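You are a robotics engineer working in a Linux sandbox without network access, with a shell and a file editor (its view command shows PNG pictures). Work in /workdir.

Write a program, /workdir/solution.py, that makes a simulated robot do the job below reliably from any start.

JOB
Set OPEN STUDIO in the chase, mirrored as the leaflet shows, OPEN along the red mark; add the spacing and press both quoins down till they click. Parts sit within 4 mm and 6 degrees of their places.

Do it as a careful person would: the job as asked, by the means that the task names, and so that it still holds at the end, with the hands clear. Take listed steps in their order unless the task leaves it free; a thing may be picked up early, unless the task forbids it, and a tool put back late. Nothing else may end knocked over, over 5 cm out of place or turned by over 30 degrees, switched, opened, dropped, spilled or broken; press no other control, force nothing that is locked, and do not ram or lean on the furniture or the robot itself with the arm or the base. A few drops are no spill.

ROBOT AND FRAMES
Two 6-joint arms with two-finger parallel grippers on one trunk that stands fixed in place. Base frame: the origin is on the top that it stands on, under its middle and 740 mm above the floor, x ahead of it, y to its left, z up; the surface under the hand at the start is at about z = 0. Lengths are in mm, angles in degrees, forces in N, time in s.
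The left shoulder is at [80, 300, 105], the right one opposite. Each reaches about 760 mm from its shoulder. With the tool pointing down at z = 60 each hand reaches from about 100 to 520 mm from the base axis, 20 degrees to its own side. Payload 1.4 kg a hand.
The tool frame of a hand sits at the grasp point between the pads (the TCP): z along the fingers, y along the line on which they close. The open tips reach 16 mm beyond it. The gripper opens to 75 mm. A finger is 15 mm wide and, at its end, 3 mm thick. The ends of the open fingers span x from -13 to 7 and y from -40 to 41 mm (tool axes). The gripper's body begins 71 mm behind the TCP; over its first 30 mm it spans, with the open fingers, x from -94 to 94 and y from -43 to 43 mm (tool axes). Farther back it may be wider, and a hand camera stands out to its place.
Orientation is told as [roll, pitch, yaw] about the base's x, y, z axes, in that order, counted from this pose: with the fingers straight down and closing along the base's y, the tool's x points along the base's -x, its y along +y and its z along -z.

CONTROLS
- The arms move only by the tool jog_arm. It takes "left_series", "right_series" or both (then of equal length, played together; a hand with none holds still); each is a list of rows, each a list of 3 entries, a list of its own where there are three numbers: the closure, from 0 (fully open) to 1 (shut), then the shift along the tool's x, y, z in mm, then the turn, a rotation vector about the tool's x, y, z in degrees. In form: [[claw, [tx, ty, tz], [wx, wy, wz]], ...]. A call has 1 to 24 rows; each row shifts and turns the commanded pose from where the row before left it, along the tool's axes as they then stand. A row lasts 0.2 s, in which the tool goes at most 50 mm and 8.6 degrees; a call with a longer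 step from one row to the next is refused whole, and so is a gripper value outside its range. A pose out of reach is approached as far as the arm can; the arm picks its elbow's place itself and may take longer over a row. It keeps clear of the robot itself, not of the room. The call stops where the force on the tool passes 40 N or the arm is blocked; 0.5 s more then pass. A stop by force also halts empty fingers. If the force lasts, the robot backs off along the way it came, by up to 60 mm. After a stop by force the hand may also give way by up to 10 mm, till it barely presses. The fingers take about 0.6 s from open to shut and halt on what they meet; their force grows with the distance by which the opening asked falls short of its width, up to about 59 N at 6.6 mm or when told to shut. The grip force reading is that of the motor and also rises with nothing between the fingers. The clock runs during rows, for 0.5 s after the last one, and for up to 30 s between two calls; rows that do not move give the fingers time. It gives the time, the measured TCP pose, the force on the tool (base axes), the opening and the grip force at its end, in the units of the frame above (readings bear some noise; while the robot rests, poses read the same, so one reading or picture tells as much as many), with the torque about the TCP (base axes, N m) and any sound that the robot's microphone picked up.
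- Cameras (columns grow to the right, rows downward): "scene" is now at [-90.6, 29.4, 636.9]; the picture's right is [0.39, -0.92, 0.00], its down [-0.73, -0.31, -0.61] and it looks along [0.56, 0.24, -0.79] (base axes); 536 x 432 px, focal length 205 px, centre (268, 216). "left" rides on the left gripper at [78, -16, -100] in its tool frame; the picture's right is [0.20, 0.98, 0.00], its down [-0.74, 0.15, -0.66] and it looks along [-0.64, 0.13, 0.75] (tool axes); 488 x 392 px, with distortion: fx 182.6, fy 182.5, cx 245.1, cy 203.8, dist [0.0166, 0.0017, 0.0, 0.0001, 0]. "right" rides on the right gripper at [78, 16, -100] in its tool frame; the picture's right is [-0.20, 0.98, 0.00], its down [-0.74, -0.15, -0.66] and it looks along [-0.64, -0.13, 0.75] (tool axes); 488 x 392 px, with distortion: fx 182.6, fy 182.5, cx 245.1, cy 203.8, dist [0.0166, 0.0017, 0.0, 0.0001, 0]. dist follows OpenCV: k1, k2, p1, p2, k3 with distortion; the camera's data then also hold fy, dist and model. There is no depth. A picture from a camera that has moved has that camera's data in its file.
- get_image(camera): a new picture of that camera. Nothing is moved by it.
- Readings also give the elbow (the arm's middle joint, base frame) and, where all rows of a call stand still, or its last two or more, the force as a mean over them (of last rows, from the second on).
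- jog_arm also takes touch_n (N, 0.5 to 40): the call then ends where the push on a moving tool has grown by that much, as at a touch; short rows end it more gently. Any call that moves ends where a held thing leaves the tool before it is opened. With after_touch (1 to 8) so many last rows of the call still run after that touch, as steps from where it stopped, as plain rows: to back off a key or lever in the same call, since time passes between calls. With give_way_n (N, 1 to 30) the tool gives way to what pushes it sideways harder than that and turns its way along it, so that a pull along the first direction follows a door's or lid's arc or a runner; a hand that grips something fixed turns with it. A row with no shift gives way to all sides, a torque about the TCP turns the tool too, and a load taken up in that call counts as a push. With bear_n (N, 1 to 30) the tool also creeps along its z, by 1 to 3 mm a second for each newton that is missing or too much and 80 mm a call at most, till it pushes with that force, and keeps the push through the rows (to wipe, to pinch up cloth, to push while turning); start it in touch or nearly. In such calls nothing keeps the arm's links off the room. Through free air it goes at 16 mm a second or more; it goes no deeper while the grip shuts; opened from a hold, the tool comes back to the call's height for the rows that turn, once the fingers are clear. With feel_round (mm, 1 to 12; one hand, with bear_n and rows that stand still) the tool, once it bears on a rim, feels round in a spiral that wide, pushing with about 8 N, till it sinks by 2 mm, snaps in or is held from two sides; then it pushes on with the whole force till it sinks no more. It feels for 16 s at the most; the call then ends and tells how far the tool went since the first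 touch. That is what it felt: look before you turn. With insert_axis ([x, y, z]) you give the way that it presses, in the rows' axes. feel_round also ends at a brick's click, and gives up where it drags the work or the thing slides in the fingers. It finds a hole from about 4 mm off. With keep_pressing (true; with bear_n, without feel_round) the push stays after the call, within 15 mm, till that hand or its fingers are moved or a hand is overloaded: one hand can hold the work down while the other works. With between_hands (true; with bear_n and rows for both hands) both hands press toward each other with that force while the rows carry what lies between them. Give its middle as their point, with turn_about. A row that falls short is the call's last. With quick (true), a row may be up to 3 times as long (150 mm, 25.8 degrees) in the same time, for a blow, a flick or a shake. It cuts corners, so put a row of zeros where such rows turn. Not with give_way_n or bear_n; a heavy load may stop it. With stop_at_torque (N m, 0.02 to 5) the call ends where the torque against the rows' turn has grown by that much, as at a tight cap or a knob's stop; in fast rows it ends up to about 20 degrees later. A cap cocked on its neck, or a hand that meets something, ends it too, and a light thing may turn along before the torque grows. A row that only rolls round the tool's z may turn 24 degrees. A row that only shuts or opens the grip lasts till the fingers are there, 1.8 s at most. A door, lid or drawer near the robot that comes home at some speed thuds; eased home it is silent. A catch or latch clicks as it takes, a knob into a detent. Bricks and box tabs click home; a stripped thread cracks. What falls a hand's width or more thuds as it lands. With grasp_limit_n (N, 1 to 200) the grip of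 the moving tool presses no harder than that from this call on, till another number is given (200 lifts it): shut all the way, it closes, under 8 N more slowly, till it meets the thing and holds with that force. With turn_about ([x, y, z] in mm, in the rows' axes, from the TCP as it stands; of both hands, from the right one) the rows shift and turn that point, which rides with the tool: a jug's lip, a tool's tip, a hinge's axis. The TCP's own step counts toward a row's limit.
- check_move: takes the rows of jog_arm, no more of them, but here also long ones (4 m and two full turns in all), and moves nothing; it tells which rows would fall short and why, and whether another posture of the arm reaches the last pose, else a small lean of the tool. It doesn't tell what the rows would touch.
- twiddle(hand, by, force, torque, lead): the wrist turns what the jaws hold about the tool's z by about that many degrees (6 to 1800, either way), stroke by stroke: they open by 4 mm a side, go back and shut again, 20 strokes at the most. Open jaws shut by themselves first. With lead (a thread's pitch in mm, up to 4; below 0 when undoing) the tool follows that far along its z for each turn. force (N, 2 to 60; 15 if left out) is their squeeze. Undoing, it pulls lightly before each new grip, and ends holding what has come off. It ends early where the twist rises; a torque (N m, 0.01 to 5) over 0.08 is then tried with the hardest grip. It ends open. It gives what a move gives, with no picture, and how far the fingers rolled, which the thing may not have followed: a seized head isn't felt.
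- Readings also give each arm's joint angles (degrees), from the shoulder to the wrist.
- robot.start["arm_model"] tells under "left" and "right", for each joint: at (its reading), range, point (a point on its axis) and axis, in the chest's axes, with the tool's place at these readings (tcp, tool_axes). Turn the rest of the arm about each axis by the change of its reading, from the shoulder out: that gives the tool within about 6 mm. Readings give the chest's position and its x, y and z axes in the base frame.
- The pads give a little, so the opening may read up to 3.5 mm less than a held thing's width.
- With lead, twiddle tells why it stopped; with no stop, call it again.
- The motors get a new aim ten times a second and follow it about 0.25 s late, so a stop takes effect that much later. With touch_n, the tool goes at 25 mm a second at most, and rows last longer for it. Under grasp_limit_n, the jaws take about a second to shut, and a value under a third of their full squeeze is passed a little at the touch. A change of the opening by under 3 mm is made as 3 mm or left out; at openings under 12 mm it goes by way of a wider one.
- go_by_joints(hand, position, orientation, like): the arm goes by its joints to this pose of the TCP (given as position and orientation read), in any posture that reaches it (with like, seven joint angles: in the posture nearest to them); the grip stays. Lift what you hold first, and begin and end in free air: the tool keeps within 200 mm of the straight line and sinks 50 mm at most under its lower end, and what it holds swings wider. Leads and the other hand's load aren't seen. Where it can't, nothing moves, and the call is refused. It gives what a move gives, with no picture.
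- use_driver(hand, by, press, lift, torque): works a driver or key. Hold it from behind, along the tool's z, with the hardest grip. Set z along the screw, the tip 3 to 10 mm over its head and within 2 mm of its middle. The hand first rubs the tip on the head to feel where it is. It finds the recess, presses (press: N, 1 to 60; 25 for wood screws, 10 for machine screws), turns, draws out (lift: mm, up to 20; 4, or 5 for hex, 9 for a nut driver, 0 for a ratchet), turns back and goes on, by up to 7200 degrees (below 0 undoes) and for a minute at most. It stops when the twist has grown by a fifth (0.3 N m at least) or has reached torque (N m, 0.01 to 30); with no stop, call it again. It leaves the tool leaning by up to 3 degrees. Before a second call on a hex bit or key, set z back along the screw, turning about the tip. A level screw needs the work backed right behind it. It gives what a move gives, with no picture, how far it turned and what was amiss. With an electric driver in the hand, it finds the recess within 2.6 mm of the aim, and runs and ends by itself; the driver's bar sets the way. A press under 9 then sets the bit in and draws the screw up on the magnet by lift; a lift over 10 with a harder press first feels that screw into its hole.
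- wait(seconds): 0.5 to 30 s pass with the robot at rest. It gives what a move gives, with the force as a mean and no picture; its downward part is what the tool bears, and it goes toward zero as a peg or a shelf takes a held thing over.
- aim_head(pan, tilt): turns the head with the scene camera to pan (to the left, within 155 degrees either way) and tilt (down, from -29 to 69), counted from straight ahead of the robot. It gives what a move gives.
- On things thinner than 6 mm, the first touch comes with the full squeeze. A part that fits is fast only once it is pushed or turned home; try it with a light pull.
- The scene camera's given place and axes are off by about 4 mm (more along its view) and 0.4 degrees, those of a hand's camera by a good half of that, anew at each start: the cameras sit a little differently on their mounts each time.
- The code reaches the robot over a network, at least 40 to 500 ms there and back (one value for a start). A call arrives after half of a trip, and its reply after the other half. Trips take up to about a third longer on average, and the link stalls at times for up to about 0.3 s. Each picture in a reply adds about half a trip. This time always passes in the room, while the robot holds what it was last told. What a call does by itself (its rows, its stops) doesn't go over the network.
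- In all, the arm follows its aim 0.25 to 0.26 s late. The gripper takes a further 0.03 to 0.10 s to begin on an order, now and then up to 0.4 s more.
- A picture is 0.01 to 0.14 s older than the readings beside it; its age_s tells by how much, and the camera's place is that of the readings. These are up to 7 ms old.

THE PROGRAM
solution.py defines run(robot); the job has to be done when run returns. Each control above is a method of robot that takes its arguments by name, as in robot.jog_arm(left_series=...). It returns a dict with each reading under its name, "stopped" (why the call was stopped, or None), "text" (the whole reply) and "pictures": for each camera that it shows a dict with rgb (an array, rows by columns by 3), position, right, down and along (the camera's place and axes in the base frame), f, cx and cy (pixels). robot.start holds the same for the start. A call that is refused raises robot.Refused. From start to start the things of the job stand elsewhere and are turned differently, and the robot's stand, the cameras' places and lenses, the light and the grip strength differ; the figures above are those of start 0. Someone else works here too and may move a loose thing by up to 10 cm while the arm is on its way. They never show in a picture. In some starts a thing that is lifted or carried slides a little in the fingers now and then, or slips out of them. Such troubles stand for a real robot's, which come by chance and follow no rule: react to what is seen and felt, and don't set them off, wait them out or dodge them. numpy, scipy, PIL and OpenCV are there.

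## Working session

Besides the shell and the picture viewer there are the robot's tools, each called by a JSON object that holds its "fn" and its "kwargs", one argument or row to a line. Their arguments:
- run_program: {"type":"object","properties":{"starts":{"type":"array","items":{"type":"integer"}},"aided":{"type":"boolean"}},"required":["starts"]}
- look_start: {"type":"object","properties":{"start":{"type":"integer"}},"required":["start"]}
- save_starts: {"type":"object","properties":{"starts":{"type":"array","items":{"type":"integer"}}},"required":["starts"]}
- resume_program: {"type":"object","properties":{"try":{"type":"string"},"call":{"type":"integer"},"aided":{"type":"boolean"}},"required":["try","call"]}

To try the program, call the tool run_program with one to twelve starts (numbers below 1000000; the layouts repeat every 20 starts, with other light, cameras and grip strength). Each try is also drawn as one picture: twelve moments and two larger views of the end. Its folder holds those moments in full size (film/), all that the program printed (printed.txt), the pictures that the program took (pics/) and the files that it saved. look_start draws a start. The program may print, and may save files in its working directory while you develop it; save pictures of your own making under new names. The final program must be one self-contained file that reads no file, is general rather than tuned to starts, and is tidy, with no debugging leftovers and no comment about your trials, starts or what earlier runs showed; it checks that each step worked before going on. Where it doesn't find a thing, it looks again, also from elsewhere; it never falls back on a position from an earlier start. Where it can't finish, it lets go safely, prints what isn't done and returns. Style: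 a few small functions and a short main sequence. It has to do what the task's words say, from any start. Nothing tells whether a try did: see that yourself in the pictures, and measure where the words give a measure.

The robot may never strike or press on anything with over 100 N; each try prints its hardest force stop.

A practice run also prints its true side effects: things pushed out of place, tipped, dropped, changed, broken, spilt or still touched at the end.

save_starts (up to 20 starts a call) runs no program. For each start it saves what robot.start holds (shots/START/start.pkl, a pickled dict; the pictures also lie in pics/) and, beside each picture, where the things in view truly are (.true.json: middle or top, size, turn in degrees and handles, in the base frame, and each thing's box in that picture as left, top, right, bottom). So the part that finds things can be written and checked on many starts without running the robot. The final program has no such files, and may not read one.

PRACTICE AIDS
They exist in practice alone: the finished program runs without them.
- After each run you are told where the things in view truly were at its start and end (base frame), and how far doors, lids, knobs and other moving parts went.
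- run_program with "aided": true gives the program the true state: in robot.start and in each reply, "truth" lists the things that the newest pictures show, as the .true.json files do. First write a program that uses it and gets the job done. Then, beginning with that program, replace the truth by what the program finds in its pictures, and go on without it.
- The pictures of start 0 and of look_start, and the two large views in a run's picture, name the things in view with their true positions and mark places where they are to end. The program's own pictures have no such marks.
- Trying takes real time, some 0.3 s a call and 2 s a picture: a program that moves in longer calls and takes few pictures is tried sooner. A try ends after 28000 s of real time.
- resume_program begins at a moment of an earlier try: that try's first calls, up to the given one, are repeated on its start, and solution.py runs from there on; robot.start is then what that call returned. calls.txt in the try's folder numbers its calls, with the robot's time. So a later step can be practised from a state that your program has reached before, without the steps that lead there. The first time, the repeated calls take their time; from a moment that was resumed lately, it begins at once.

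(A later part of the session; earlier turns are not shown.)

```bash
cd /workdir; cat src/s3*.py
```

```text
# ---------------------------------------------------------------- what stands where

# The forme as the leaflet shows it: its parts in the order of setting, and their places in the chase.
FORME = [("blank", 75, 45), ("O", 50, 45), ("P", 21.5, 45), ("E", -4, 45), ("N", -31.5, 45), ("blank", -57, 45),
         ("reglet", 8.5, 17.5), ("S", 72, -10), ("T", 46.5, -10), ("U", 19.5, -10), ("D", -9, -10), ("I", -29.5, -10),
         ("O", -51, -10), ("blue bar", 8.5, -39.5), ("long quoin", 8.5, -57), ("short quoin", -76.5, 17.5)]
QUOINS = ["long quoin", "short quoin"]
BARS = ["reglet", "blue bar"] + QUOINS
CELL, FAR = 4, 25
PLAN = grid(np.arange(-100, 850, CELL), np.arange(-350, 850, CELL), [0])[:, :, 0]
REACH = norm((PLAN - SHOULDER)[..., :2], axis=2)


def home(number):
    """A part's pose in the chase when the job is done."""
    kind, u, v = FORME[number]
    return shift(u, v, FLOOR + SHAPES[kind].half[Z]) @ spin(Z, 90 * (kind == "short quoin"))


def symmetries(kind):
    turns = [np.eye(4)] + [spin(Z, 180)] * (kind not in LETTERS or kind in "OINS")
    return np.array(turns + [turn @ spin(X, 180) for turn in turns if SHAPES[kind].mask is None])


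def local(thing, points):
    return carry(np.linalg.inv(thing.T), points)


def beyond(thing, points):
    """How far points lie outside an upright thing's footprint; below 0 inside it."""
    return (np.abs(local(thing, points)[..., :2]) - thing.shape.half[:2]).max(-1)


def box_gap(points, lo, hi):
    out = np.maximum(lo - points, points - hi)
    return norm(np.maximum(out, 0), axis=-1) + np.minimum(out.max(-1), 0)


def box_points(lo, hi, step):
    """Points along the edges of a box."""
    points = grid(*[np.linspace(a, b, 2 + int((b - a) / step)) for a, b in zip(lo, hi)]).reshape(-1, 3)
    return points[((points == lo) | (points == hi)).sum(1) > 1]


def corners(thing):
    return carry(thing.T, grid(*[[-1, 1]] * 3).reshape(-1, 3) * thing.shape.half)


def covers(thing, margin):
    """The cells of the plan within a margin of a thing."""
    mask = np.zeros(PLAN.shape[:2], np.uint8)
    hull = cv2.convexHull(((corners(thing) - PLAN[0, 0])[:, [Y, X]] / CELL * 16).astype(np.int32))
    cv2.fillConvexPoly(mask, hull, 1, shift=4)
    cv2.polylines(mask, [hull], True, 1, max(1, round(2 * margin / CELL)), shift=4)
    return mask > 0


def overlap(a, b):
    points = carry(between(b.T, a.T), grid(*[np.linspace(-.8, .8, 5)] * 3).reshape(-1, 3) * a.shape.half)
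    return (np.abs(points) < b.shape.half).all(1).mean() > .15


def set_down(kind, x, y, turned, height):
    return Thing(kind, shift(x, y, height + np.abs(turned[Z, :3]) @ SHAPES[kind].half) @ turned)


def levelled(T):
    """The nearest way for a box to rest on one of its faces, and the angle to it."""
    up = T[:3, np.abs(T[Z, :3]).argmax()]
    up = up * np.sign(up[Z])
    angle, axis = np.degrees(np.arccos(min(up[Z], 1))), np.cross(up, (0, 0, 1))
    return twist(np.r_[0, 0, 0, axis * angle / (norm(axis) + 1e-12)]) @ shift(*-T[:3, 3]) @ T, angle


class Bench:
    """The furniture, the loose parts, and the parts that are set, by their number in the forme."""

    def __init__(self, robot):
        self.board = self.chase = self.leaflet = None
        self.loose, self.forme, self.locked, self.letdowns, self.heap = [], {}, set(), [], np.zeros(PLAN.shape[:2])
        right = np.linspace(SHOULDER * (1, -1, 1), robot.start["right_position"], 6)
        self.posts = [(0, 0, 60, 90), (0, 0, 35, 700), (*SHOULDER[:2], 50, 400)] + [(x, y, 100, 420) for x, y, _ in right]

    def scene(self):
        return [*self.loose, *self.forme.values(), self.chase, self.board, TABLE]

    def missing(self):
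        return Counter(kind for kind, _, _ in FORME) - Counter(thing.kind for thing in self.scene())

    def offset(self, number, part=None):
        """How far a part is from a home in the forme, along and about the chase's axes."""
        pose = between(self.chase.T, (part or self.forme[number]).T)
        turns = pose @ symmetries(FORME[number][0]) @ np.linalg.inv(home(number))
        return np.r_[pose[:3, 3] - home(number)[:3, 3], untwist(max(turns, key=np.trace))[3:]]

    def nearly_home(self, number, part):
        """Whether pushing will bring a part to a home in the forme."""
        middle, limit = (0, (12, 12, 10, 10, 10, 8)) if part.kind in QUOINS else ((-8, -10, 0, 0, 0, 0), (13, 15, 5, 10, 10, 20))
        return part.kind == FORME[number][0] and (np.abs(self.offset(number, part) - middle) < limit).all()

    def add(self, part):
        """Takes up a part that was found: as set if it is nearly home, else as loose."""
        for number in range(len(FORME)):
            if number not in self.forme and (number == 0 or number - 1 in self.forme) and self.nearly_home(number, part):
                self.forme[number] = part
                return
        self.loose.append(part)

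    def forget(self, part):
        """Gives up a loose part that was not as it seemed; what is found at its place later is trusted less."""
        self.loose.remove(part)
        self.letdowns.append(part.place)

    def trust(self, part):
        return part.score + .2 * legible(part) - .12 * sum(norm(part.place - place) < 20 for place in self.letdowns)

    def ground(self, points):
        """The height of the table, the board or the chase's floor under points."""
        inside = (np.abs(local(self.chase, points)[..., :2]) < INSIDE).all(-1)
        return np.where(inside, self.chase.place[Z] + FLOOR, BOARD_TOP * (beyond(self.board, points) < 0))

    def move_chase(self, T):
        for part in self.forme.values():
            part.T = T @ between(self.chase.T, part.T)
        self.chase.T = T

    def room(self, poses, points, but=None):
        """The gap, up to FAR, between any thing and points that ride on each of the poses."""
        if len(poses) > 500:
            return np.concatenate([self.room(some, points, but) for some in np.array_split(poses, 2)])
        P = carry(poses, points)
        cells = np.clip((P[..., :2] - PLAN[0, 0, :2]) / CELL + .5, 0, np.array(self.heap.shape) - 1).astype(int)
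        gaps = np.minimum(P[..., Z] - self.heap[cells[..., X], cells[..., Y]], FAR)
        for x, y, radius, height in self.posts:
            if (np.hypot(poses[:, X, 3] - x, poses[:, Y, 3] - y) < radius + 250).any():
                gaps = np.minimum(gaps, np.maximum(np.hypot(P[..., X] - x, P[..., Y] - y) - radius, P[..., Z] - height))
        gaps = np.minimum(gaps, box_gap(local(self.leaflet, P), (-216, -7, -160), (216, 60, 154)))
        things = [thing for thing in self.scene()[:-1] if thing is not but]
        low = P[..., Z] < max(corners(thing)[:, Z].max() for thing in things) + FAR
        P, low_gaps = P[low], gaps[low]
        for thing in things:
            near = np.flatnonzero(np.abs(P[:, X] - thing.place[X]) < thing.shape.radius + FAR)
            near = near[np.abs(P[near, Y] - thing.place[Y]) < thing.shape.radius + FAR]
            for lo, hi in thing.shape.solids:
                low_gaps[near] = np.minimum(low_gaps[near], box_gap(local(thing, P[near]), lo, hi))
        gaps[low] = low_gaps
        return gaps.min(-1)


# ---------------------------------------------------------------- finding the things in pictures

def best_views(thing, views, count=3):
    merits = np.array([view.merit(thing) for view in views])
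    return [views[i] for i in np.argsort(-merits)[:count] if merits[i] >= merits.max() / 4]


def fit_along(part, views, scene, sigma, axes):
    """Like fit, but gives a new part, and also tries a bar farther along its length, of which its long edges tell nothing."""
    steps = (0, -8, 8, -16, 16, -28, 28) if part.kind in BARS and abs(part.T[Z, X]) < .5 else (0,)
    tries = [part.at(part.T @ shift(step)) for step in steps]
    for moved in tries:
        fit(moved, views, [thing for thing in scene if thing is not part], sigma, axes)
    return max(tries, key=lambda moved: moved.confirmed - .4 * moved.expected - .1 * norm(moved.place - part.place))


def refit(part, views, bench):
    """Fits a loose part freely, then again as resting flat if it nearly does."""
    fit(part, views, bench.scene(), (6, 6, 2.5, 6, 6, 8))
    turned, angle = levelled(part.T)
    flat = set_down(part.kind, *part.place[:2], turned, bench.ground(part.place))
    part.flat = angle < (9 if part.kind not in BARS or abs(turned[Z, X]) > .5 else 3.5) and abs(flat.place[Z] - part.place[Z]) < 4
    if part.flat or np.ptp(bench.ground(corners(part))) == 0 and beyond(bench.chase, corners(part)).min() > 3:
        flat.flat = True
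        if fit(flat, views, bench.scene(), (3, 3, .1, .2, .2, 4), scales=(3, 2, 2, 1.5, 1, 1)) > part.score - .1 or part.flat:
            return flat
    return part


def worth(part):
    """How much speaks for a part: the outline that the pictures confirm, and resting as parts mostly do."""
    upright = abs(part.T[Z, Z]) > .7 if part.shape.mask is None else part.T[Z, Z] > .7
    return part.confirmed - part.expected * (.4 + .03 * (not upright) + .02 * (not part.flat))


def likeliest(options, views, bench):
    """The best of several fitted parts; those at the same place are judged by the same views, each view by itself."""
    best = max(options, key=worth)
    rivals, views = [part for part in options if overlap(part, best) and part.score > best.score - .2], best_views(best, views)
    for part in rivals:
        copies = [part.at(part.T) for _ in views]
        for copy, view in zip(copies, views):
            fit(copy, [view], bench.scene(), (2, 2, .3, .3, .3, 1), scales=(2, 1.5, 1))
        part.confirmed, part.expected = np.sum([(copy.confirmed, copy.expected) for copy in copies], 0)
        part.score = part.confirmed / part.expected
    return max(rivals, key=worth)


def faces(kind, upright):
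    axis, plain = X if kind in BARS else Y, SHAPES[kind].mask is None
    on_end = [spin(X + Y - axis, 90)] * (kind not in BARS or kind in QUOINS)
    return [np.eye(4)] if upright else [spin(axis, 90)] + [spin(axis, -90), spin(axis, 180)] * (not plain) + on_end


def guesses(kinds, spot, bench, upright):
    """The ways in which parts may stand, or else lie, at a spot; near the board's edge they may lean on it."""
    board = bench.board
    u, v, _ = local(board, spot)
    outward = (0, np.sign(u), 0) if abs(u) - board.shape.half[X] > abs(v) - board.shape.half[Y] else (-np.sign(v), 0, 0)
    lean = twist(np.r_[0, 0, 0, 22 * board.T[:3, :3] @ outward])
    for kind in kinds:
        yaws = range(0, 180, 5) if kind in BARS else range(0, 360 if kind in LETTERS else 180, 15)
        for face, yaw in itertools.product(faces(kind, upright), yaws):
            yield set_down(kind, *spot[:2], spin(Z, yaw) @ face, bench.ground(spot))
            if -12 < beyond(board, spot) < 32 and kind not in BARS:
                yield set_down(kind, *spot[:2], lean @ spin(Z, yaw) @ face, 0)


def legible(part):
    return part.kind in LETTERS and part.T[Z, Z] > .7


def sure(part):
    return legible(part) and part.score > .68


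def identify(kinds, spot, views, bench):
    """The part of one of these kinds that best explains the pictures near a spot."""
    paint, tried = "board" if bench.ground(spot) else "table", []
    for bars, upright in ((False, True), (True, True), (True, False), (False, False)):
        options, picked = list(guesses([kind for kind in kinds if (kind in BARS) == bars], spot, bench, upright)), []
        if options and not any(sure(part) and part.kind != "I" for part in tried):
            view = max(views, key=lambda view: sum(view.merit(option) for option in options[:36:9]))
            for option in search(view, options, *((65, 2.6) if bars else (22, 1.7)), paint)[:40]:
                if len(picked) < 4 and not any(p.kind == option.kind and norm(p.T[:3, :3] - option.T[:3, :3]) < .8 for p in picked):
                    picked.append(option)
            tried += [refit(option, best_views(option, views), bench) for option in picked]
    return likeliest(tried, views, bench)


def lookalikes(part, kinds):
    """The parts that would fill nearly the same space as this one."""
    axis, up = X if part.kind in BARS else Y, np.abs(part.T[Z, :3]).argmax()
    below = part.T[:3, up] * np.sign(-part.T[Z, up])
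    for kind in kinds:
        marked = SHAPES[kind].mask is not None
        for roll, flip in itertools.product(range(0, 360 if marked else 180, 90), (0, 180)[:1 + (kind in LETTERS)]):
            turn = spin(axis, roll) @ spin(Z, flip)
            change = np.abs(turn[:3, :3]) @ SHAPES[kind].half - part.shape.half
            if np.abs(change).max() < 6:
                yield Thing(kind, shift(*-below * change[up]) @ part.T @ turn)


def colour_map(views, bench):
    """Lightness, warmth and yellowness over the plan, as they stand out from their surroundings."""
    points = PLAN + np.multiply.outer(bench.ground(PLAN) + 11, (0, 0, 1))
    total, weights = 0, 1e-20
    for view in views:
        sight = view.T[:3, 3] - points
        sharp = view.shows(points) * (view.focal[0] * sight[..., Z] / (sight * sight).sum(-1))
        weight = (sharp * (sharp > .25))[..., None] ** 2
        total, weights = total + weight * (np.log(sample(view.rgb, view.project(points)[0]) + 8) @ CHANNELS), weights + weight
    seen = weights[..., 0] > 1e-9
    colours = total / weights
    colours = np.where(seen[..., None], colours - np.median(colours[seen], 0), 0) * (100, 150, 500)
    around = cv2.medianBlur(np.clip(colours + 128, 0, 255).astype(np.uint8), 31) - 128.
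    return cv2.GaussianBlur((colours - around) / (100, 150, 500) * seen[..., None], (0, 0), 1.3)


def outline_map(kind, views, bench):
    """Where over the plan the outline of a small plain part shows best, tile by tile."""
    clue = np.zeros(PLAN.shape[:2])
    for spot in PLAN[::20, ::20].reshape(-1, 3):
        options = [set_down(kind, *spot[:2], spin(Z, yaw), bench.ground(spot)) for yaw in range(0, 180, 20)]
        if beyond(bench.board, spot) < 220:
            for view in [view for view in best_views(options[0], views, 2) if view.merit(options[0]) > .2]:
                part = search(view, options, 50, 2, "board" if bench.ground(spot) else "table")[0]
                cells = covers(part, 0)
                clue[cells] = np.maximum(clue[cells], part.score / .15 - norm(PLAN[cells] - part.place, axis=1) / 100)
    return clue


def peaks(clue, found):
    """The spots of the plan where a clue is strongest, away from the parts found so far."""
    for _ in range(24):
        for part in found:
            clue[covers(part, 8)] = 0
        if clue.max() < 1:
            break
        spot = PLAN[np.unravel_index(clue.argmax(), clue.shape)]
        clue[norm(PLAN - spot, axis=2) < 18] = 0
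        yield spot


def find_parts(views, bench):
    """Candidates for the missing parts, best first, from wherever their colours or outlines stand out."""
    light, warm, yellow = np.moveaxis(colour_map(views, bench), -1, 0)
    free = (cv2.blur(bench.heap, (7, 7)) < 1) & (REACH < 680) & (REACH > 90) & (norm(PLAN, axis=2) > 70) & (beyond(bench.board, PLAN) < 220)
    free &= ~covers(bench.leaflet, 8) & (covers(bench.chase, 8) <= bool(bench.forme))
    known, found = bench.scene()[:-3], []
    for part in known:
        free &= ~covers(part, 8)
    for group, clue in [(["blue bar"], -warm / .25), ([*LETTERS, *QUOINS, "reglet"], yellow / .06),
                        (["reglet", *QUOINS], light / .25), (["blank"], None)]:
        wanted = Counter({kind: count for kind, count in bench.missing().items() if kind in group})
        if wanted:
            for spot in peaks(free * (outline_map("blank", views, bench) if clue is None else clue), found):
                kinds = list(wanted - Counter(part.kind for part in found if sure(part) or part.score > .75 and part.kind not in LETTERS))
                if not kinds or sum(part.kind in group and min(part.score, bench.trust(part)) > .7 for part in found) >= wanted.total():
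                    break
                part = identify(kinds, spot, views, bench)
                rivals = [other for other in known + found if overlap(part, other) or overlap(other, part)]
                if part.score > .5 and not set(rivals) & set(known) and worth(part) > sum(map(worth, rivals)):
                    found[:] = [other for other in found if other not in rivals] + [part]
    return sorted(found, key=bench.trust, reverse=True)


def find_chase(view, board, spot, reach):
    chase = search(view, [Thing("chase", shift(*spot[:2], BOARD_TOP) @ spin(Z, a)) for a in range(0, 360, 6)], reach, 5, "board")[0]
    fit(chase, [view], [board, TABLE], (10, 10, .5, 1, 1, 5))
    return chase


def find_board(view):
    """The board, with its y axis pointing away from the arm."""
    middle = view.T[:3, 3] - view.T[:3, Z] * view.T[Z, 3] / view.T[Z, Z]
    board = search(view, [set_down("board", *middle[:2], spin(Z, a), 0) for a in range(0, 180, 4)], 250, 8, "table")[0]
    fit(board, [view], [TABLE], (15, 15, .1, .1, .1, 5))
    return board.at(board.T @ spin(Z, 180 * (board.T[:3, Y] @ (board.place - SHOULDER) < 0)))


def find_leaflet(view, board):
    """The leaflet, which leans behind the board."""
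    leaflet = Thing("leaflet", board.T @ shift(0, 260, 131) @ spin(X, -25.5))
    for reach in (150, 60, 30):
        middle = shift(*leaflet.place)
        leaflet = search(view, [leaflet.at(middle @ spin(Z, a) @ between(middle, leaflet.T)) for a in np.linspace(-.1, .1, 9) * reach], reach, 6, "table")[0]
    fit(leaflet, [view], [board, TABLE], (15, 15, .1, .1, .1, 4))
    return leaflet


def find_heaps(view):
    """Heights over the plan for large yellow heaps such as a rag."""
    rgb = sample(view.rgb, view.project(PLAN + (0, 0, 8))[0])
    yellow = np.log(rgb + 8) @ CHANNELS[:, 2]
    yellow = (yellow - np.median(yellow)) * view.shows(PLAN)
    disc = lambda mm: cv2.getStructuringElement(cv2.MORPH_ELLIPSE, (mm // CELL | 1,) * 2)
    mask = (yellow > .24) | (yellow > .05) & (rgb[..., 0] > 245)
    mask = cv2.morphologyEx(mask.astype(np.uint8), cv2.MORPH_CLOSE, disc(12))
    core = cv2.erode(mask, disc(60)) & (cv2.blur(yellow.astype("f"), (15, 15)) > .24)
    mask = cv2.morphologyEx(mask & cv2.dilate(core, disc(170)), cv2.MORPH_OPEN, disc(36))
    for contour in cv2.findContours(mask, cv2.RETR_EXTERNAL, cv2.CHAIN_APPROX_SIMPLE)[0]:
        cv2.fillConvexPoly(mask, cv2.convexHull(contour), 1)
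    return np.minimum(1.3 * CELL * cv2.distanceTransform(mask, cv2.DIST_L2, 3), 80)
```

```bash
cd /workdir; cat src/s4*.py src/s5*.py src/s6*.py
```

```text
# ---------------------------------------------------------------- moving the arm

def line(A, B, n=25):
    d = untwist(between(A, B))
    return np.array([A @ twist(d * s) for s in np.linspace(0, 1, n)])


def steps_through(path):
    """The steps of the tool from one set of motor angles to the next."""
    aims = forward(path)
    return np.array([untwist(between(a, b)) for a, b in zip(aims, aims[1:])])


def lifted(T, height):
    return shift(z=height) @ T


class Arm:
    """The left arm. Its poses are true ones; the calibration turns them into what the motors read."""

    def __init__(self, robot):
        self.robot, self.calibration, self.closure, self.pad_give, self.clicked = robot, Calibration(), 0, 1, False
        self.mount = self.given_mount = between(read_pose(robot.start), View(robot.start["pictures"]["left"]).T)
        self.note(robot.start)

    def note(self, reply):
        self.reply, self.q, self.opening = reply, backward(read_pose(reply)), reply["left_gripper_width"]
        self.clicked |= any(sound in str(reply.get("heard")) for sound in ("snap", "click"))

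    @property
    def T(self):
        return self.calibration.pose(self.q)

    def play(self, steps, **options):
        rows = [[self.closure, step[:3].tolist(), step[3:].tolist()] for step in steps]
        for i in range(0, len(rows), 24):
            try:
                self.note(self.robot.jog_arm(left_series=rows[i:i + 24], **options))
            except self.robot.Refused as refusal:
                raise Trouble("a move was refused: %s" % refusal)
            if self.reply["stopped"]:
                raise Trouble("the arm was stopped: %s" % self.reply["stopped"])
            if any("out of reach" in key for key in self.reply):
                raise NoWay("the arm fell short")

    def allows(self, path, skip=0):
        """Whether the robot, which keeps the hand off its own body, would let it go through up to 24 sets of motor angles."""
        rows = [[self.closure, step[:3].tolist(), step[3:].tolist()] for step in steps_through(np.r_[[self.q], path])]
        short = self.robot.check_move(left_series=rows).get("left hand would fall short", "")
        return all(int(row) <= skip for row in re.findall(r"\d+", short.split("(")[0]))

    def follow(self, path, pace):
        """Moves through closely spaced motor angles, by about pace mm a row, slowly enough for the joints' give to keep up."""
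        steps, give = steps_through(path), backward(self.calibration.pose(path)) - path
        rows = np.max([norm(steps[:, :3], axis=1) / pace, norm(steps[:, 3:], axis=1) / min(7, pace / 2),
                       np.abs(np.diff(give, axis=0)).max(1) / .6], 0)
        clock = np.r_[0, np.cumsum(rows + 1e-6)]
        ease = [.3, .6] if clock[-1] > 3 else []
        ticks = np.cumsum([0, *ease, *[1] * int(clock[-1] + 1), *ease[::-1]])
        path = np.array([np.interp(ticks / ticks[-1] * clock[-1], clock, angles) for angles in path.T]).T
        self.play([*steps_through(path)] + [np.zeros(6)] * (1 + bool(ease)))

    def move(self, T, pace=15, within=np.inf):
        """Goes straight to a pose, and corrects till it is within so many mm of it."""
        for _ in range(8):
            self.follow(self.calibration.joints(line(self.T, T)), pace)
            miss = untwist(between(self.T, T))
            if norm(miss[:3]) < within and norm(miss[3:]) < within:
                break

    def stroke(self, *poses):
        """Goes through poses without correcting, so that it presses gently where they lie beyond what it meets."""
        for A, B in zip((self.T, *poses), poses):
            self.follow(self.calibration.joints(line(A, B)), 5)

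    def open(self, width):
        closure = float(np.clip(1 - width / WIDEST, 0, 1))
        if closure != self.closure:
            self.closure = closure
            self.play([np.zeros(6)] * 2)

    def look(self):
        picture = self.robot.get_image(camera="left")["pictures"]["left"]
        self.q = backward(View(picture).T @ np.linalg.inv(self.given_mount))
        view = View(picture, self.T @ self.mount, self.q)
        view.hide_hand(self.T, self.opening)
        return view


def polar(azimuth, radius, z, roll=0, lean=0):
    """A pose of the tool about the arm's base, leaning outward."""
    return shift(*SHOULDER[:2]) @ spin(Z, azimuth) @ shift(radius, 0, z) @ spin(Y, 180 - lean) @ spin(Z, roll)


# ---------------------------------------------------------------- keeping clear of things

BODY = np.r_[box_points((-92, -45, -52), (7, 45, -51), 12)[::2], box_points((-90, -45, -250), (0, 45, -100), 50),
             box_points((72, -30, -122), (97, -2, -99), 15)]
HOVER, HIGH = 30, [(15, 85, 78, 0), (25, 62, 72, 0), (-2, 95, 82, 0), (5, 70, 80, 0)]


def hand_points(inner, outer):
    """Points of the hand, with the room that its fingers take between two openings."""
    levels = np.array([16, 13, 10, 6, 2, -3, -9, -16, -24, -33, -43])
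    backs, thicks = (np.interp(-levels, -FINGER[:, 0], FINGER[:, i]) for i in (1, 2))
    return np.r_[BODY, [(x, side * y, z) for z, back, thick in zip(levels, backs, thicks) for side in (-1, 1)
                        for x in np.linspace(back, 6.5, 4) for y in (inner / 2, outer / 2 + thick)]]


def hover(T):
    """The pose from which the tool comes in to T."""
    return lifted(T, HOVER) @ shift(z=-HOVER)


def strain(arm, *poses):
    """A cost for poses near the limits of the arm; infinite out of reach."""
    slack = np.min([arm.calibration.slack(T) for T in poses], 0)
    return np.where(slack > 1.5, np.maximum(16 - slack, 0) ** 2 / 100, np.inf)


def admits(arm, T):
    """Whether the robot would let the hand come in to a pose, with a little to spare toward its own body."""
    inward = [(post - T[:2, 3]) * 5 / norm(post - T[:2, 3]) for post in (SHOULDER[:2], 0)]
    end = arm.calibration.joints(np.array([hover(T), T, shift(*inward[0]) @ T, shift(*inward[1]) @ T]))
    stops = [arm.q, *[np.r_[max(q[0], -55), HIGH[0], q[5]] for q in (arm.q, end[0])], end[0]]
    return arm.allows(np.concatenate([np.linspace(a, b, 7)[1:] for a, b in zip(stops, stops[1:])] + [end[1:]]), 17)


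def cheapest(arm, poses, cost):
    """The index of the cheapest pose that the robot admits."""
    for i in np.argsort(cost, axis=None)[:80]:
        index = np.unravel_index(i, cost.shape)
        if cost[index] < np.inf and admits(arm, poses[index]):
            return index
    raise NoWay("no room for the hand")


def travel(arm, bench, T, load=np.zeros((0, 3))):
    """Goes to a pose over everything; load holds the points of a part in the hand."""
    a, b, points = arm.q, arm.calibration.joints(T), np.r_[hand_points(0, arm.opening), load]
    over = [[np.r_[max(q[0], least), posture, q[5]] for q in (a, b)] for least in (-180, -55) for posture in HIGH]
    best, route = -np.inf, None
    for stops in [[]] + [[(a + b) / 2 - (0, rise, 0, 0, 0, 0)] for rise in (4, 8)] + [[(c + d) / 2] for c, d in over] + over:
        stops = [a, *stops, b]
        path = np.concatenate([np.linspace(c, d, 32) for c, d in zip(stops, stops[1:])])
        poses = arm.calibration.pose(path)
        room, tip = bench.room(poses, points), poses[:, :3, 3]
        wanted = np.min([room[i] - 2 + .1 * norm(tip - tip[i], axis=1) for i in (0, -1)], 0)
        margin = (room - np.minimum(wanted, FAR - 3)).min()
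        if margin > best and room.min() > min(room[0], room[-1], 5) - 2 and arm.allows(path[3::4]):
            best, route = margin, path
        if best >= 0:
            break
    if route is None:
        raise NoWay("no clear way")
    arm.follow(route, 30 if len(load) else 40)


def look_at(arm, bench, target, distance, side=(0, 0, 0)):
    """Takes a picture of a point from above or from a side; gives a list of it, empty where the hand can't get there."""
    yaw, pitch, roll = grid(range(0, 360, 15), range(-45, 31, 15), range(-30, 31, 15)).reshape(-1, 3).T
    poses = shift(*target) @ spin(Z, yaw) @ spin(Y, 180 + pitch) @ spin(X, roll) @ shift(*-carry(arm.mount, distance * np.array([0, -.36, .93])))
    sight, wish = ((poses @ arm.mount)[:, :3, 3] - target) / distance, np.add(side, (0, 0, 1))
    cost = strain(arm, poses) + 8 * (1 - sight @ wish / norm(wish)) + (pitch ** 2 + roll ** 2) / 2500
    cost += np.abs(arm.calibration.joints(poses) - arm.q).max(1) / 200
    cost[bench.room(poses, hand_points(0, WIDEST)) < FAR - 5] = np.inf
    for T in poses[[i for i in np.argsort(cost)[:12:3] if cost[i] < 10]]:
        with suppress(NoWay):
            travel(arm, bench, T)
            arm.open(WIDEST)
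            return [arm.look()]
    return []


# ---------------------------------------------------------------- taking stock

def recalibrate(arm, bench, views):
    """Calibrates the arm on the board, the chase and the letters that stand flat; views[0] is the scene camera's."""
    letters = [part for part in bench.loose if sure(part) and part.flat]
    for thing, sigma in [(bench.board, (20, 20, .05, .02, .02, 3)), (bench.chase, (20, 20, 1.5, 2, 2, 5))] + [(part, (5, 5, .1, .2, .2, 3)) for part in letters]:
        thing.rest, thing.sigma = thing.T, sigma
    for scales in (3, 2, 2, 1.5, 1, 1), (1.5, 1, 1):
        arm.calibration = calibrate(arm.calibration, arm.mount, views, [bench.chase, bench.board, *letters], bench.scene(), scales)


def find_feet(arm, bench):
    """Finds the furniture, calibrates the arm on it and takes stock for the first time."""
    arm.follow(np.linspace(arm.q, arm.calibration.joints(polar(95, 260, 140)), 40), 40)
    overview = View(arm.robot.get_image(camera="scene")["pictures"]["scene"])
    overview.given = overview.T
    board = bench.board = find_board(overview)
    chase = bench.chase = find_chase(overview, board, board.place, 300)
    bench.leaflet, bench.heap = find_leaflet(overview, board), find_heaps(overview)
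    x, y, _ = chase.place - SHOULDER
    views = []
    for turn, out, z, roll in [(25, 0, 130, -70), (10, -40, 150, 0), (0, 40, 115, 0), (-10, -30, 125, 20), (-25, 0, 130, 70)]:
        travel(arm, bench, polar(np.degrees(np.arctan2(y, x)) + turn, np.clip(np.hypot(x, y), 250, 320) + out, z, roll))
        views.append(arm.look())
    arm.mount = finger_mount(views, arm.mount, arm.opening)
    for view in views:
        tool = arm.calibration.pose(view.q)
        view.T = tool @ arm.mount
        swing_onto(view, [chase, board], bench.scene(), tool)
        align(view, [chase, board], bench.scene(), (10, 10, 10, 3, 3, 3), (6, 5, 4, 4, 3, 3, 2, 2, 2))
    for more in (False, True):
        views += survey(arm, bench, 0) if more else []
        recalibrate(arm, bench, [overview] + views)
        bench.leaflet, bench.heap = find_leaflet(overview, board), find_heaps(overview)
    fit(bench.leaflet, [overview] + views, [board, TABLE], (20, 20, 3, 3, .1, 4), scales=(12, 12, 8, 8, 6, 4, 3, 2, 2))
    take_stock(arm, bench, views)
    recalibrate(arm, bench, [overview] + views)


def survey(arm, bench, attempt):
    """Pictures of the board and the table around it; each attempt takes them from elsewhere."""
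    views, (du, dv) = [], [(0, 0), (80, -50), (-60, 20)][attempt % 3]
    for row, v in enumerate((90, -60, -210)):
        for u in (-330, -165, 0, 165, 330)[::1 - 2 * (row % 2)]:
            target = carry(bench.board.T, (u + du, v + dv, 10))
            if norm(target - SHOULDER) > 170 and norm(target) > 130:
                views += look_at(arm, bench, target, 220)
    return views


def study(arm, bench, part, views, kinds):
    """Adds close views of a part from both sides, and decides anew which of the kinds it is and how it rests."""
    length = part.T[:3, X if part.kind in BARS else Y]
    side = .8 * (np.cross(length, (0, 0, 1)) if abs(length[Z]) < .7 else part.T[:3, Z])
    bench.loose.append(part)
    for sign in (1, -1):
        views += look_at(arm, bench, part.place, 130 + part.shape.radius, sign * side)
    bench.loose.remove(part)
    if not views:
        return None
    options = [identify(kinds, part.place, views, bench)]
    for model in part, options[0]:
        fresh = [option for option in lookalikes(model, kinds) if model is part or not overlap(model, part)]
        options += [refit(option, best_views(model, views), bench) for option in fresh]
    part = likeliest(options, views, bench)
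    return part if part.score > .52 and not any(overlap(part, other) for other in bench.scene()[:-3]) else None


def still_there(part, views, bench):
    """Whether the views show a part at or near its known place, which they then correct."""
    axes, least = (np.eye(4), .52) if part in bench.loose else (bench.chase.T, .45)
    seen = fit_along(part, best_views(part, views), bench.scene(), (4, 4, .2, .3, .3, 4), axes)
    there = seen.score > least and seen.expected > 15 and norm(seen.place - part.place) < 10
    if there:
        part.T, part.score = seen.T, seen.score
    return there


def glances(arm, bench, place, views):
    """The views at hand, then new ones of a place, from above and from two sides."""
    sides = np.zeros(3), *bench.chase.T[:3, :2].T * -.5
    return filter(None, itertools.chain([views], (look_at(arm, bench, place, 170, side) for side in sides)))


def confirm(arm, bench, part, views):
    """Whether a loose part is still there; if not, it is forgotten."""
    if not any(still_there(part, some, bench) for some in glances(arm, bench, part.place, views)):
        bench.forget(part)
    return part in bench.loose


def sight_chase(bench, views, *held):
    """Corrects the chase's place, and with it the forme's; it is taken to have rocked only if that is plain."""
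    for rock in (1, .03):
        chase = bench.chase.at(bench.chase.T)
        fit(chase, best_views(chase, views), [*held, *bench.scene()[:-3], bench.board], (4, 4, 2 * rock, rock, rock, 3))
        if norm(untwist(between(bench.chase.T, chase.T))[3:5]) > 2.5 and chase.score > .55:
            break
    if chase.score < .4:
        raise Trouble("the chase is not where it was")
    bench.move_chase(chase.T)


def inspect(arm, bench, numbers, views=()):
    """Measures set parts, in new views if need be; those that are not nearly home are forgotten and given back."""
    for views in glances(arm, bench, np.mean([bench.forme[n].place for n in numbers], 0), views):
        sight_chase(bench, views)
        numbers = [n for n in numbers if not (still_there(bench.forme[n], views, bench) and bench.nearly_home(n, bench.forme[n]))]
        if not numbers:
            break
    return [bench.forme.pop(n) for n in numbers]


def take_stock(arm, bench, views):
    """Forgets the parts that are no longer where they were, and finds those that are missing."""
    for view in views:
        view.hide(bench.leaflet)
    try:
        sight_chase(bench, views)
    except Trouble:
        bench.move_chase(find_chase(best_views(bench.chase, views)[0], bench.board, bench.chase.place, 130).T)
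        sight_chase(bench, views)
    for part in list(bench.loose):
        confirm(arm, bench, part, views)
    if bench.forme:
        inspect(arm, bench, list(bench.forme))
    weak = []
    for part in find_parts(views, bench) if bench.missing() else []:
        kinds = [kind for kind in bench.missing() if (kind in BARS) == (part.kind in BARS)]
        if not (sure(part) and part.kind in kinds):
            part = kinds and study(arm, bench, part, views, kinds)
        if part:
            (bench.add if bench.trust(part) > .66 else weak.append)(part)
    for part in sorted(weak, key=bench.trust, reverse=True):
        if part.kind in bench.missing() and not any(overlap(part, other) for other in bench.scene()[:-3]):
            bench.add(part)
```

```bash
cd /workdir; cat src/s7*.py src/s8*.py src/s9*.py
```

```text
# ---------------------------------------------------------------- choosing how to hold a part

PAD, SPARE, REGRASP = shift(-1.5, 0, 11), 12, 4
FINGER_FACE = np.array([(x, 0, z) for z in range(-9, 16, 2) for x in np.arange(5.5, np.interp(-z, -FINGER[:, 0], FINGER[:, 1]), -2)])


def grasps(kind):
    """The poses of the tool in a part's frame that hold it, the widths they close on, and how poorly each holds."""
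    shape, found = SHAPES[kind], []
    lo, hi, _ = shape.boxes[0]
    turns = (spin(Y, np.arange(0, 360, 10))[:, None] @ spin(Z, np.array([0, 180])) @ np.linalg.inv(PAD)).reshape(-1, 4, 4)
    for axis in np.flatnonzero(shape.half < 25):
        frame, others = np.eye(4)[:, [(axis + 2) % 3, axis, (axis + 1) % 3, 3]], np.arange(3) != axis
        spots = [[-35, -15, 0, 15, 35] if b > 25 else [*np.linspace(a + 4, b - 4, 3)] + [b - 2] * (kind in QUOINS) for a, b in zip(lo, hi)]
        spots = grid(*[[0] if i == axis else spots[i] for i in range(3)])
        G = (shift(*spots.reshape(-1, 3).T)[:, None] @ frame @ turns).reshape(-1, 4, 4)
        face = carry(G, FINGER_FACE)[..., others]
        touching = ((face > lo[others]) & (face < hi[others])).all(-1)
        lever = norm((face * touching[..., None]).sum(1), axis=1) / touching.sum(1)
        cost = np.maximum(60 - touching.sum(1), 0) ** 2 / 900 + (lever / 25) ** 2 + 2 * (axis == Z and kind in LETTERS)
        clear = carry(np.linalg.inv(G), corners(Thing(kind, np.eye(4))))[..., Z].min(1) > -45
        found.append((G[clear], np.full(clear.sum(), 2 * shape.half[axis]), cost[clear]))
    return [np.concatenate(column) for column in zip(*found)]


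def awkwardness(arm, bench, poses, widths, spare, but=None):
    """A cost for having the fingers at poses, opened by spare more than the widths; infinite where they can't be."""
    lean = np.degrees(np.arccos(np.clip(-poses[..., Z, Z], -1, 1)))
    cost = np.where(lean < 61, (lean / 35) ** 2, np.inf)
    cost[cost < np.inf] += strain(arm, poses[cost < np.inf], hover(poses[cost < np.inf]))
    for width in np.unique(widths):
        for back in (0, 15):
            some = (cost < np.inf) & (widths == width)
            room = bench.room(poses[some] @ shift(z=-back), hand_points(width, width + spare), but)
            cost[some] += np.where(room > 1, np.maximum(5 - room, 0) ** 2 / 6, np.inf)
    return cost


def vetted(arm, poses, cost, handicap):
    """The costs of poses; of those close to the arm's base only the best few stay, and only if the robot admits them."""
    close = (norm(poses[..., :2, 3] - SHOULDER[:2], axis=-1) < 230) & (cost < np.inf)
    for rank, i in enumerate(np.flatnonzero(close)[np.argsort((cost + handicap)[close])]):
        if rank > 30 or not admits(arm, poses.reshape(-1, 4, 4)[i]):
            cost.flat[i] = np.inf
    return cost


def resting_poses(bench, part):
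    """Poses at two free spots in which a part can be put down to be taken anew, and how shaky each is."""
    taken = bench.heap > 0
    for thing in [*bench.scene()[:-2], bench.leaflet]:
        taken |= covers(thing, 0) & (thing is not part)
    edge = beyond(bench.board, PLAN)
    free = np.minimum(CELL * cv2.distanceTransform(1 - taken.astype(np.uint8), cv2.DIST_L2, 5), np.minimum(np.abs(edge) + 10, 215 - edge))
    free = np.minimum(free, norm(PLAN, axis=2) - 100) - part.shape.radius
    poses = []
    for radius in (280, 380):
        spot = PLAN.reshape(-1, 3)[(np.minimum(free, 60) - ((REACH - radius) / 16) ** 2).argmax()]
        for face, yaw in itertools.product([np.eye(4), spin(X, 90), spin(X, -90), spin(Y, 90), spin(Y, -90)], range(0, 360, 20)):
            poses.append(set_down(part.kind, *spot[:2], spin(Z, yaw) @ face, bench.ground(spot)).T)
    poses = np.array(poses)
    return poses, np.abs(poses[:, Z, :3]) @ part.shape.half / 25


class Plan:
    """How to take a part, and where to put it down on the way, so as to bring it to one of its goals."""

    def __init__(self, arm, bench, part, goals):
        G, widths, poor = grasps(part.kind)
        slants = grid(*[[0, -10, 10, -20, 20]] * 2).reshape(-1, 2)
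        approaches = G @ (PAD @ spin(X, slants[:, 0]) @ spin(Z, slants[:, 1]) @ np.linalg.inv(PAD))[:, None]
        take = awkwardness(arm, bench, part.T @ approaches, widths, SPARE, part) + poor
        take += ((norm(slants, axis=1) * part.shape.radius / 220) ** 2)[:, None]
        self.stops, self.after = np.r_[goals, [part.T]], np.r_[np.zeros(len(goals)), 50]
        onward = direct = vetted(arm, goals[:, None] @ G, awkwardness(arm, bench, goals[:, None] @ G, widths, 3, part), poor).min(0)
        # Only the fingers tell for certain on which of its long faces a blank rests.
        self.gauging = part.kind == "blank" and not part.gauged and take[:, widths < 25].min() < 12
        if self.gauging:
            onward = np.where(widths < 25, 0, np.inf)
        elif (take + direct).min() > REGRASP + 1 + (poor + direct).min():
            rests, shaky = resting_poses(bench, part)
            handling = awkwardness(arm, bench, rests[:, None] @ G, widths, SPARE, part)
            for _ in range(3):
                after = REGRASP + shaky + (handling + poor + onward).min(1)
                onward = np.minimum(direct, (handling + after[:, None]).min(0))
            self.stops, self.after = np.r_[self.stops, rests], np.r_[self.after, after]
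        slant, best = cheapest(arm, part.T @ approaches, take + onward)
        self.cost = take[slant, best] + onward[best]
        self.part, self.grasp, self.approach, self.width = part, G[best], approaches[slant, best], widths[best]
        self.spare = SPARE + norm(slants[slant]) / 2

    def next_stop(self, arm, bench, grasp):
        """The number of the best stop for the part as it really is held."""
        poses = self.stops @ grasp
        return cheapest(arm, poses, awkwardness(arm, bench, poses, self.width, 3) + self.after)[0]


# ---------------------------------------------------------------- handling parts

def grip(arm, bench, plan):
    """Shuts the fingers on a loose part as planned; gives the tool's pose in the part's frame."""
    part = plan.part
    arm.open(plan.width + plan.spare)
    travel(arm, bench, hover(part.T @ plan.approach))
    if not confirm(arm, bench, part, [arm.look()]):
        raise Trouble("the %s is not where it was" % part.kind)
    T = part.T @ plan.approach
    arm.open(plan.width + plan.spare)
    if norm(untwist(between(arm.T, hover(T)))) > 25:
        travel(arm, bench, hover(T))
    arm.move(T @ shift(z=-25), within=1.2)
    bench.loose.remove(part)
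    arm.move(T, 8, within=1.5)
    miss = untwist(between(T, arm.T))
    arm.open(0)
    return plan.grasp @ twist(miss * (1, 0, 1, 0, 1, 0))


def gauge(arm, bench, plan):
    """The gripped part as its width shows it to rest: the same one, or one like it on another face."""
    part, width = plan.part, arm.opening + arm.pad_give
    excess = lambda p: width - 2 * np.abs((part.T @ plan.grasp)[:3, Y] @ p.T[:3, :3]) @ p.shape.half
    if part.kind not in LETTERS:
        part = min([part, *lookalikes(part, [part.kind])], key=lambda p: abs(excess(p)) + .1 * (p is not part) - .01 * p.T[Z, Z])
    if not -3 < excess(part) < 1.5:
        bench.letdowns.append(part.place)
        raise Trouble("the fingers missed the %s" % part.kind)
    if plan.width == 42:
        arm.pad_give = np.clip(arm.pad_give - excess(part) / 2, 0, 3)
    part.gauged |= plan.width < 25
    return part


def carry_over(arm, bench, part, T, grasp):
    travel(arm, bench, hover(T @ grasp), carry(np.linalg.inv(grasp), box_points(-part.shape.half, part.shape.half, 12)))


def sight_held(arm, bench, part, grasp, view):
    """The held part as a view shows it; it is taken to have slid along the fingers only if that is plain."""
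    for slide in (1, .1):
        held = fit_along(part.at(arm.T @ np.linalg.inv(grasp)), [view], bench.scene(), (3, .3, 3 * slide, .4, 8 * slide, .4), arm.T)
        slid = untwist(between(grasp, between(held.T, arm.T)))
        if abs(slid[Z]) > 4 or abs(slid[4]) > 8:
            break
    return held


def bring(arm, bench, plan, grasp):
    """Lifts the gripped part and carries it over its next stop; gives the stop's number and the grasp as seen there."""
    stop = None
    arm.move(lifted(arm.T, HOVER))
    try:
        for _ in range(3):
            if stop == (stop := plan.next_stop(arm, bench, grasp)):
                return stop, grasp
            carry_over(arm, bench, plan.part, plan.stops[stop], grasp)
            view = arm.look()
            held = sight_held(arm, bench, plan.part, grasp, view)
            grasp = between(held.T, arm.T)
            if plan.after[stop] == 0:
                sight_chase(bench, [view], held)
        raise Trouble("the %s keeps sliding" % plan.part.kind)
    except Trouble:
        if arm.opening > plan.width - 5:
            carry_over(arm, bench, plan.part, plan.part.T, grasp)
            put_down(arm, plan.part.T @ grasp, plan.width)
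        raise


def put_down(arm, T, width, slide=None):
    """Lowers a held part till the tool is at T and lets go; it may first slide it sideways against something."""
    arm.move(lifted(T, 28), within=1.2)
    arm.move(lifted(T, 4), 10, within=1)
    if slide is None:
        arm.stroke(lifted(T, -1.5))
    else:
        T, way = shift(*slide) @ T, slide / norm(slide)
        arm.stroke(shift(*way * OVERSHOOT) @ lifted(T, 4), shift(*way) @ lifted(T, -1.5))
    let_go(arm, width)


def let_go(arm, width):
    arm.open(width + 4)
    T = arm.T
    arm.move(T @ shift(z=-25), 8)
    arm.move(hover(T))


def fingertip(arm, bench, frames):
    """The best pose of the shut fingers with their tips at one of the frames, closing along its y axis."""
    turns = spin(Y, np.arange(150, 211, 15))[:, None] @ spin(Z, np.array([0, 180])) @ shift(z=-TIP)
    poses = frames[:, None, None] @ turns
    return poses[cheapest(arm, poses, awkwardness(arm, bench, poses, 0, 0))]


def back_off(arm):
    """Lets go and draws the hand away from whatever it was at."""
    with suppress(Trouble):
        arm.open(arm.opening + 8 * (arm.opening > 5))
    with suppress(Trouble):
        arm.move(arm.T @ shift(z=-25), 8)
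    with suppress(Trouble):
        arm.follow(np.linspace(arm.q, arm.q - (0, 8, 0, 0, 0, 0)), 15)


# ---------------------------------------------------------------- setting the forme

SIDE_GAP, END_GAP, QUOIN_DROP, OVERSHOOT = 5, 8, 9.5, 5


def landing(bench, number):
    """The poses in the chase to which a part is lowered: clear of the others, or for a quoin just inside its gap."""
    if FORME[number][0] in QUOINS:
        return shift(z=QUOIN_DROP) @ home(number) @ symmetries(FORME[number][0])
    behind = [bench.offset(n)[X] for n in bench.forme if n == number - 1 and FORME[n][2] == FORME[number][2]]
    return shift(min([0] + behind) - SIDE_GAP, -END_GAP) @ home(number) @ symmetries(FORME[number][0])


def settle(arm, bench, part, before):
    """Takes up a part that was put down to be taken anew; one that has turned its marks into sight is read again."""
    unread = [other for other in bench.loose if other.kind in LETTERS and not legible(other)]
    if legible(part) and not legible(before):
        seen = study(arm, bench, part, [], sorted({part.kind, *[other.kind for other in unread], *bench.missing() & Counter(list(LETTERS))}))
        for other in unread:
            if seen and seen.kind == other.kind and seen.kind not in bench.missing():
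                bench.loose[bench.loose.index(other)] = Thing(part.kind, other.T)
                break
        part = seen or part
    elif part.kind in QUOINS and abs(part.T[Z, X]) > .7:
        part = study(arm, bench, part, [], [part.kind]) or part
    bench.loose.append(part)


def best_plan(arm, bench, number):
    """The easiest way to fetch a part for a place in the forme; parts that can't be taken are left to be found anew."""
    kind, plans = FORME[number][0], []
    parts = [part for part in bench.loose if part.kind == kind]
    for part in parts:
        with suppress(NoWay):
            plans.append(Plan(arm, bench, part, bench.chase.T @ landing(bench, number)))
    if not plans:
        for part in parts:
            bench.forget(part)
        raise Trouble("the %s %s" % (kind, "can't be taken" if parts else "is missing"))
    return min(plans, key=lambda plan: plan.cost)


def set_part(arm, bench, number):
    """Brings a part into the chase, turning it or fetching it nearer on the way if need be."""
    kind = FORME[number][0]
    for _ in range(10):
        plan = best_plan(arm, bench, number)
        grasp = grip(arm, bench, plan)
        part = gauge(arm, bench, plan)
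        if plan.gauging or part is not plan.part:
            let_go(arm, arm.opening + 4)
            bench.loose.append(part)
            continue
        stop, grasp = bring(arm, bench, plan, grasp)
        if plan.after[stop] == 0:
            return put_in(arm, bench, number, landing(bench, number)[stop], grasp, plan.width)
        put_down(arm, plan.stops[stop] @ grasp, plan.width)
        settle(arm, bench, part.at(plan.stops[stop]), part)
    raise Trouble("the %s did not come right" % kind)


def put_in(arm, bench, number, pose, grasp, width):
    """Lowers the held part into the chase, slides it against its neighbour and checks that it stays there."""
    kind, u, _ = FORME[number]
    arm.clicked = False
    rest = (0, 0, -QUOIN_DROP) if kind in QUOINS else (u - pose[X, 3], 0, 0)
    put_down(arm, bench.chase.T @ pose @ grasp, width, None if kind in QUOINS else bench.chase.T[:3, :3] @ rest)
    bench.forme[number] = Thing(kind, bench.chase.T @ shift(*rest) @ pose)
    check(arm, bench, [number], [arm.look()])


def check(arm, bench, numbers, views=()):
    for part in inspect(arm, bench, numbers, views):
        raise Trouble("the %s is not where it was put" % part.kind)


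def push(arm, bench, number, axis, overshoot):
    """Pushes a set part home along an axis of the chase with the shut fingertips, if there is room for them."""
    part, miss, clearance = bench.forme[number], bench.offset(number)[axis], 3
    way, gap = bench.chase.T[:3, axis] * -np.sign(miss), abs(miss)
    spot = local(bench.chase, part.place - way * (np.abs(way @ part.T[:3, :3]) @ part.shape.half + 4 + clearance))
    heights = FLOOR + np.array([8, 13.5] + [19.5] * (part.kind in QUOINS))
    try:
        T = fingertip(arm, bench, bench.chase.T @ shift(*spot[:2], heights) @ spin(Z, 90 * (axis == X)))
    except NoWay:
        return
    arm.open(0)
    travel(arm, bench, lifted(T, 25))
    arm.move(lifted(T, 18), within=1)
    with suppress(NoWay):
        arm.stroke(T, shift(*way * (clearance + gap + overshoot)) @ T, shift(*way * gap) @ T)
    arm.move(lifted(arm.T, 25))
    part.T = shift(*way * gap) @ part.T


def close_up(arm, bench, number):
    """Pushes a part against its neighbour if it stands off; after the last of a line, the whole line is pushed home."""
    whole = FORME[number + 1][2] != FORME[number][2]
    line = [n for n in range(number + 1) if FORME[n][2] == FORME[number][2]] if whole else [number]
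    for overshoot in OVERSHOOT * np.array([1, 1.5, 2]):
        pushes = [(n, Y) for n in line if whole and bench.offset(n)[Y] < -.8]
        pushes += [(number, X)] * int(bench.offset(number)[X] < (-1.2 if whole else -4))
        if not pushes:
            break
        for n, axis in pushes:
            push(arm, bench, n, axis, overshoot)
        check(arm, bench, line)


def press(arm, bench, number):
    """Presses a quoin down by its ribs till it has clicked."""
    along = QUOINS.index(FORME[number][0])
    for spot in (0, 15, -15):
        if abs(bench.offset(number)[along]) > 2.5 and not arm.clicked:
            push(arm, bench, number, along, 1)
        quoin = bench.forme[number]
        T = fingertip(arm, bench, quoin.T @ shift(spot, 0, np.array([quoin.shape.half[Z] + 10])) @ spin(Z, np.array([0, 90])))
        arm.open(0)
        travel(arm, bench, lifted(T, 20))
        arm.move(T, 8, within=1)
        arm.stroke(lifted(T, -8))
        arm.play([np.zeros(6)] * 24, bear_n=30)
        arm.move(lifted(T, 30), within=5)
        if arm.clicked:
            return bench.locked.add(number)
        check(arm, bench, [number])
    raise Trouble("the %s does not click" % quoin.kind)




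# ---------------------------------------------------------------- the job

def work(arm, bench, last, attempt):
    """Does what is still to be done up to a part of the forme; another attempt begins by taking stock."""
    if attempt:
        take_stock(arm, bench, survey(arm, bench, attempt))
    for number, (kind, _, _) in enumerate(FORME[:last + 1]):
        if number not in bench.forme:
            set_part(arm, bench, number)
        if kind in QUOINS and number not in bench.locked:
            press(arm, bench, number)
        if kind not in QUOINS and number + 1 not in bench.forme and (attempt or number == last):
            close_up(arm, bench, number)


def persist(arm, step, attempts):
    """Whether a step works within so many attempts; after each failure the hand is drawn clear."""
    for attempt in range(attempts):
        try:
            step(attempt)
            return True
        except Trouble as trouble:
            print("Setback:", trouble)
            back_off(arm)
    return False


def park(arm, bench):
    """Takes a last look at the forme and lifts the open hand away."""
    if bench.forme:
        inspect(arm, bench, list(bench.forme))
    travel(arm, bench, polar(40, 280, 170))
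    arm.open(WIDEST)


def undone(bench):
    for number, (kind, _, _) in enumerate(FORME):
        if number not in bench.forme or norm(bench.offset(number)[:3]) > 4 or norm(bench.offset(number)[3:]) > 6:
            yield "the %s is not in its place" % kind
        elif kind in QUOINS and number not in bench.locked:
            yield "the %s has not clicked" % kind


def run(robot):
    arm, bench = Arm(robot), Bench(robot)
    if persist(arm, lambda attempt: find_feet(arm, bench), 3):
        for number in range(len(FORME)):
            if not persist(arm, lambda attempt: work(arm, bench, number, attempt), 5):
                break
        persist(arm, lambda attempt: park(arm, bench), 2)
    faults = list(undone(bench))
    print("Not done: " + "; ".join(faults) if faults else "The forme is set and locked.")
```

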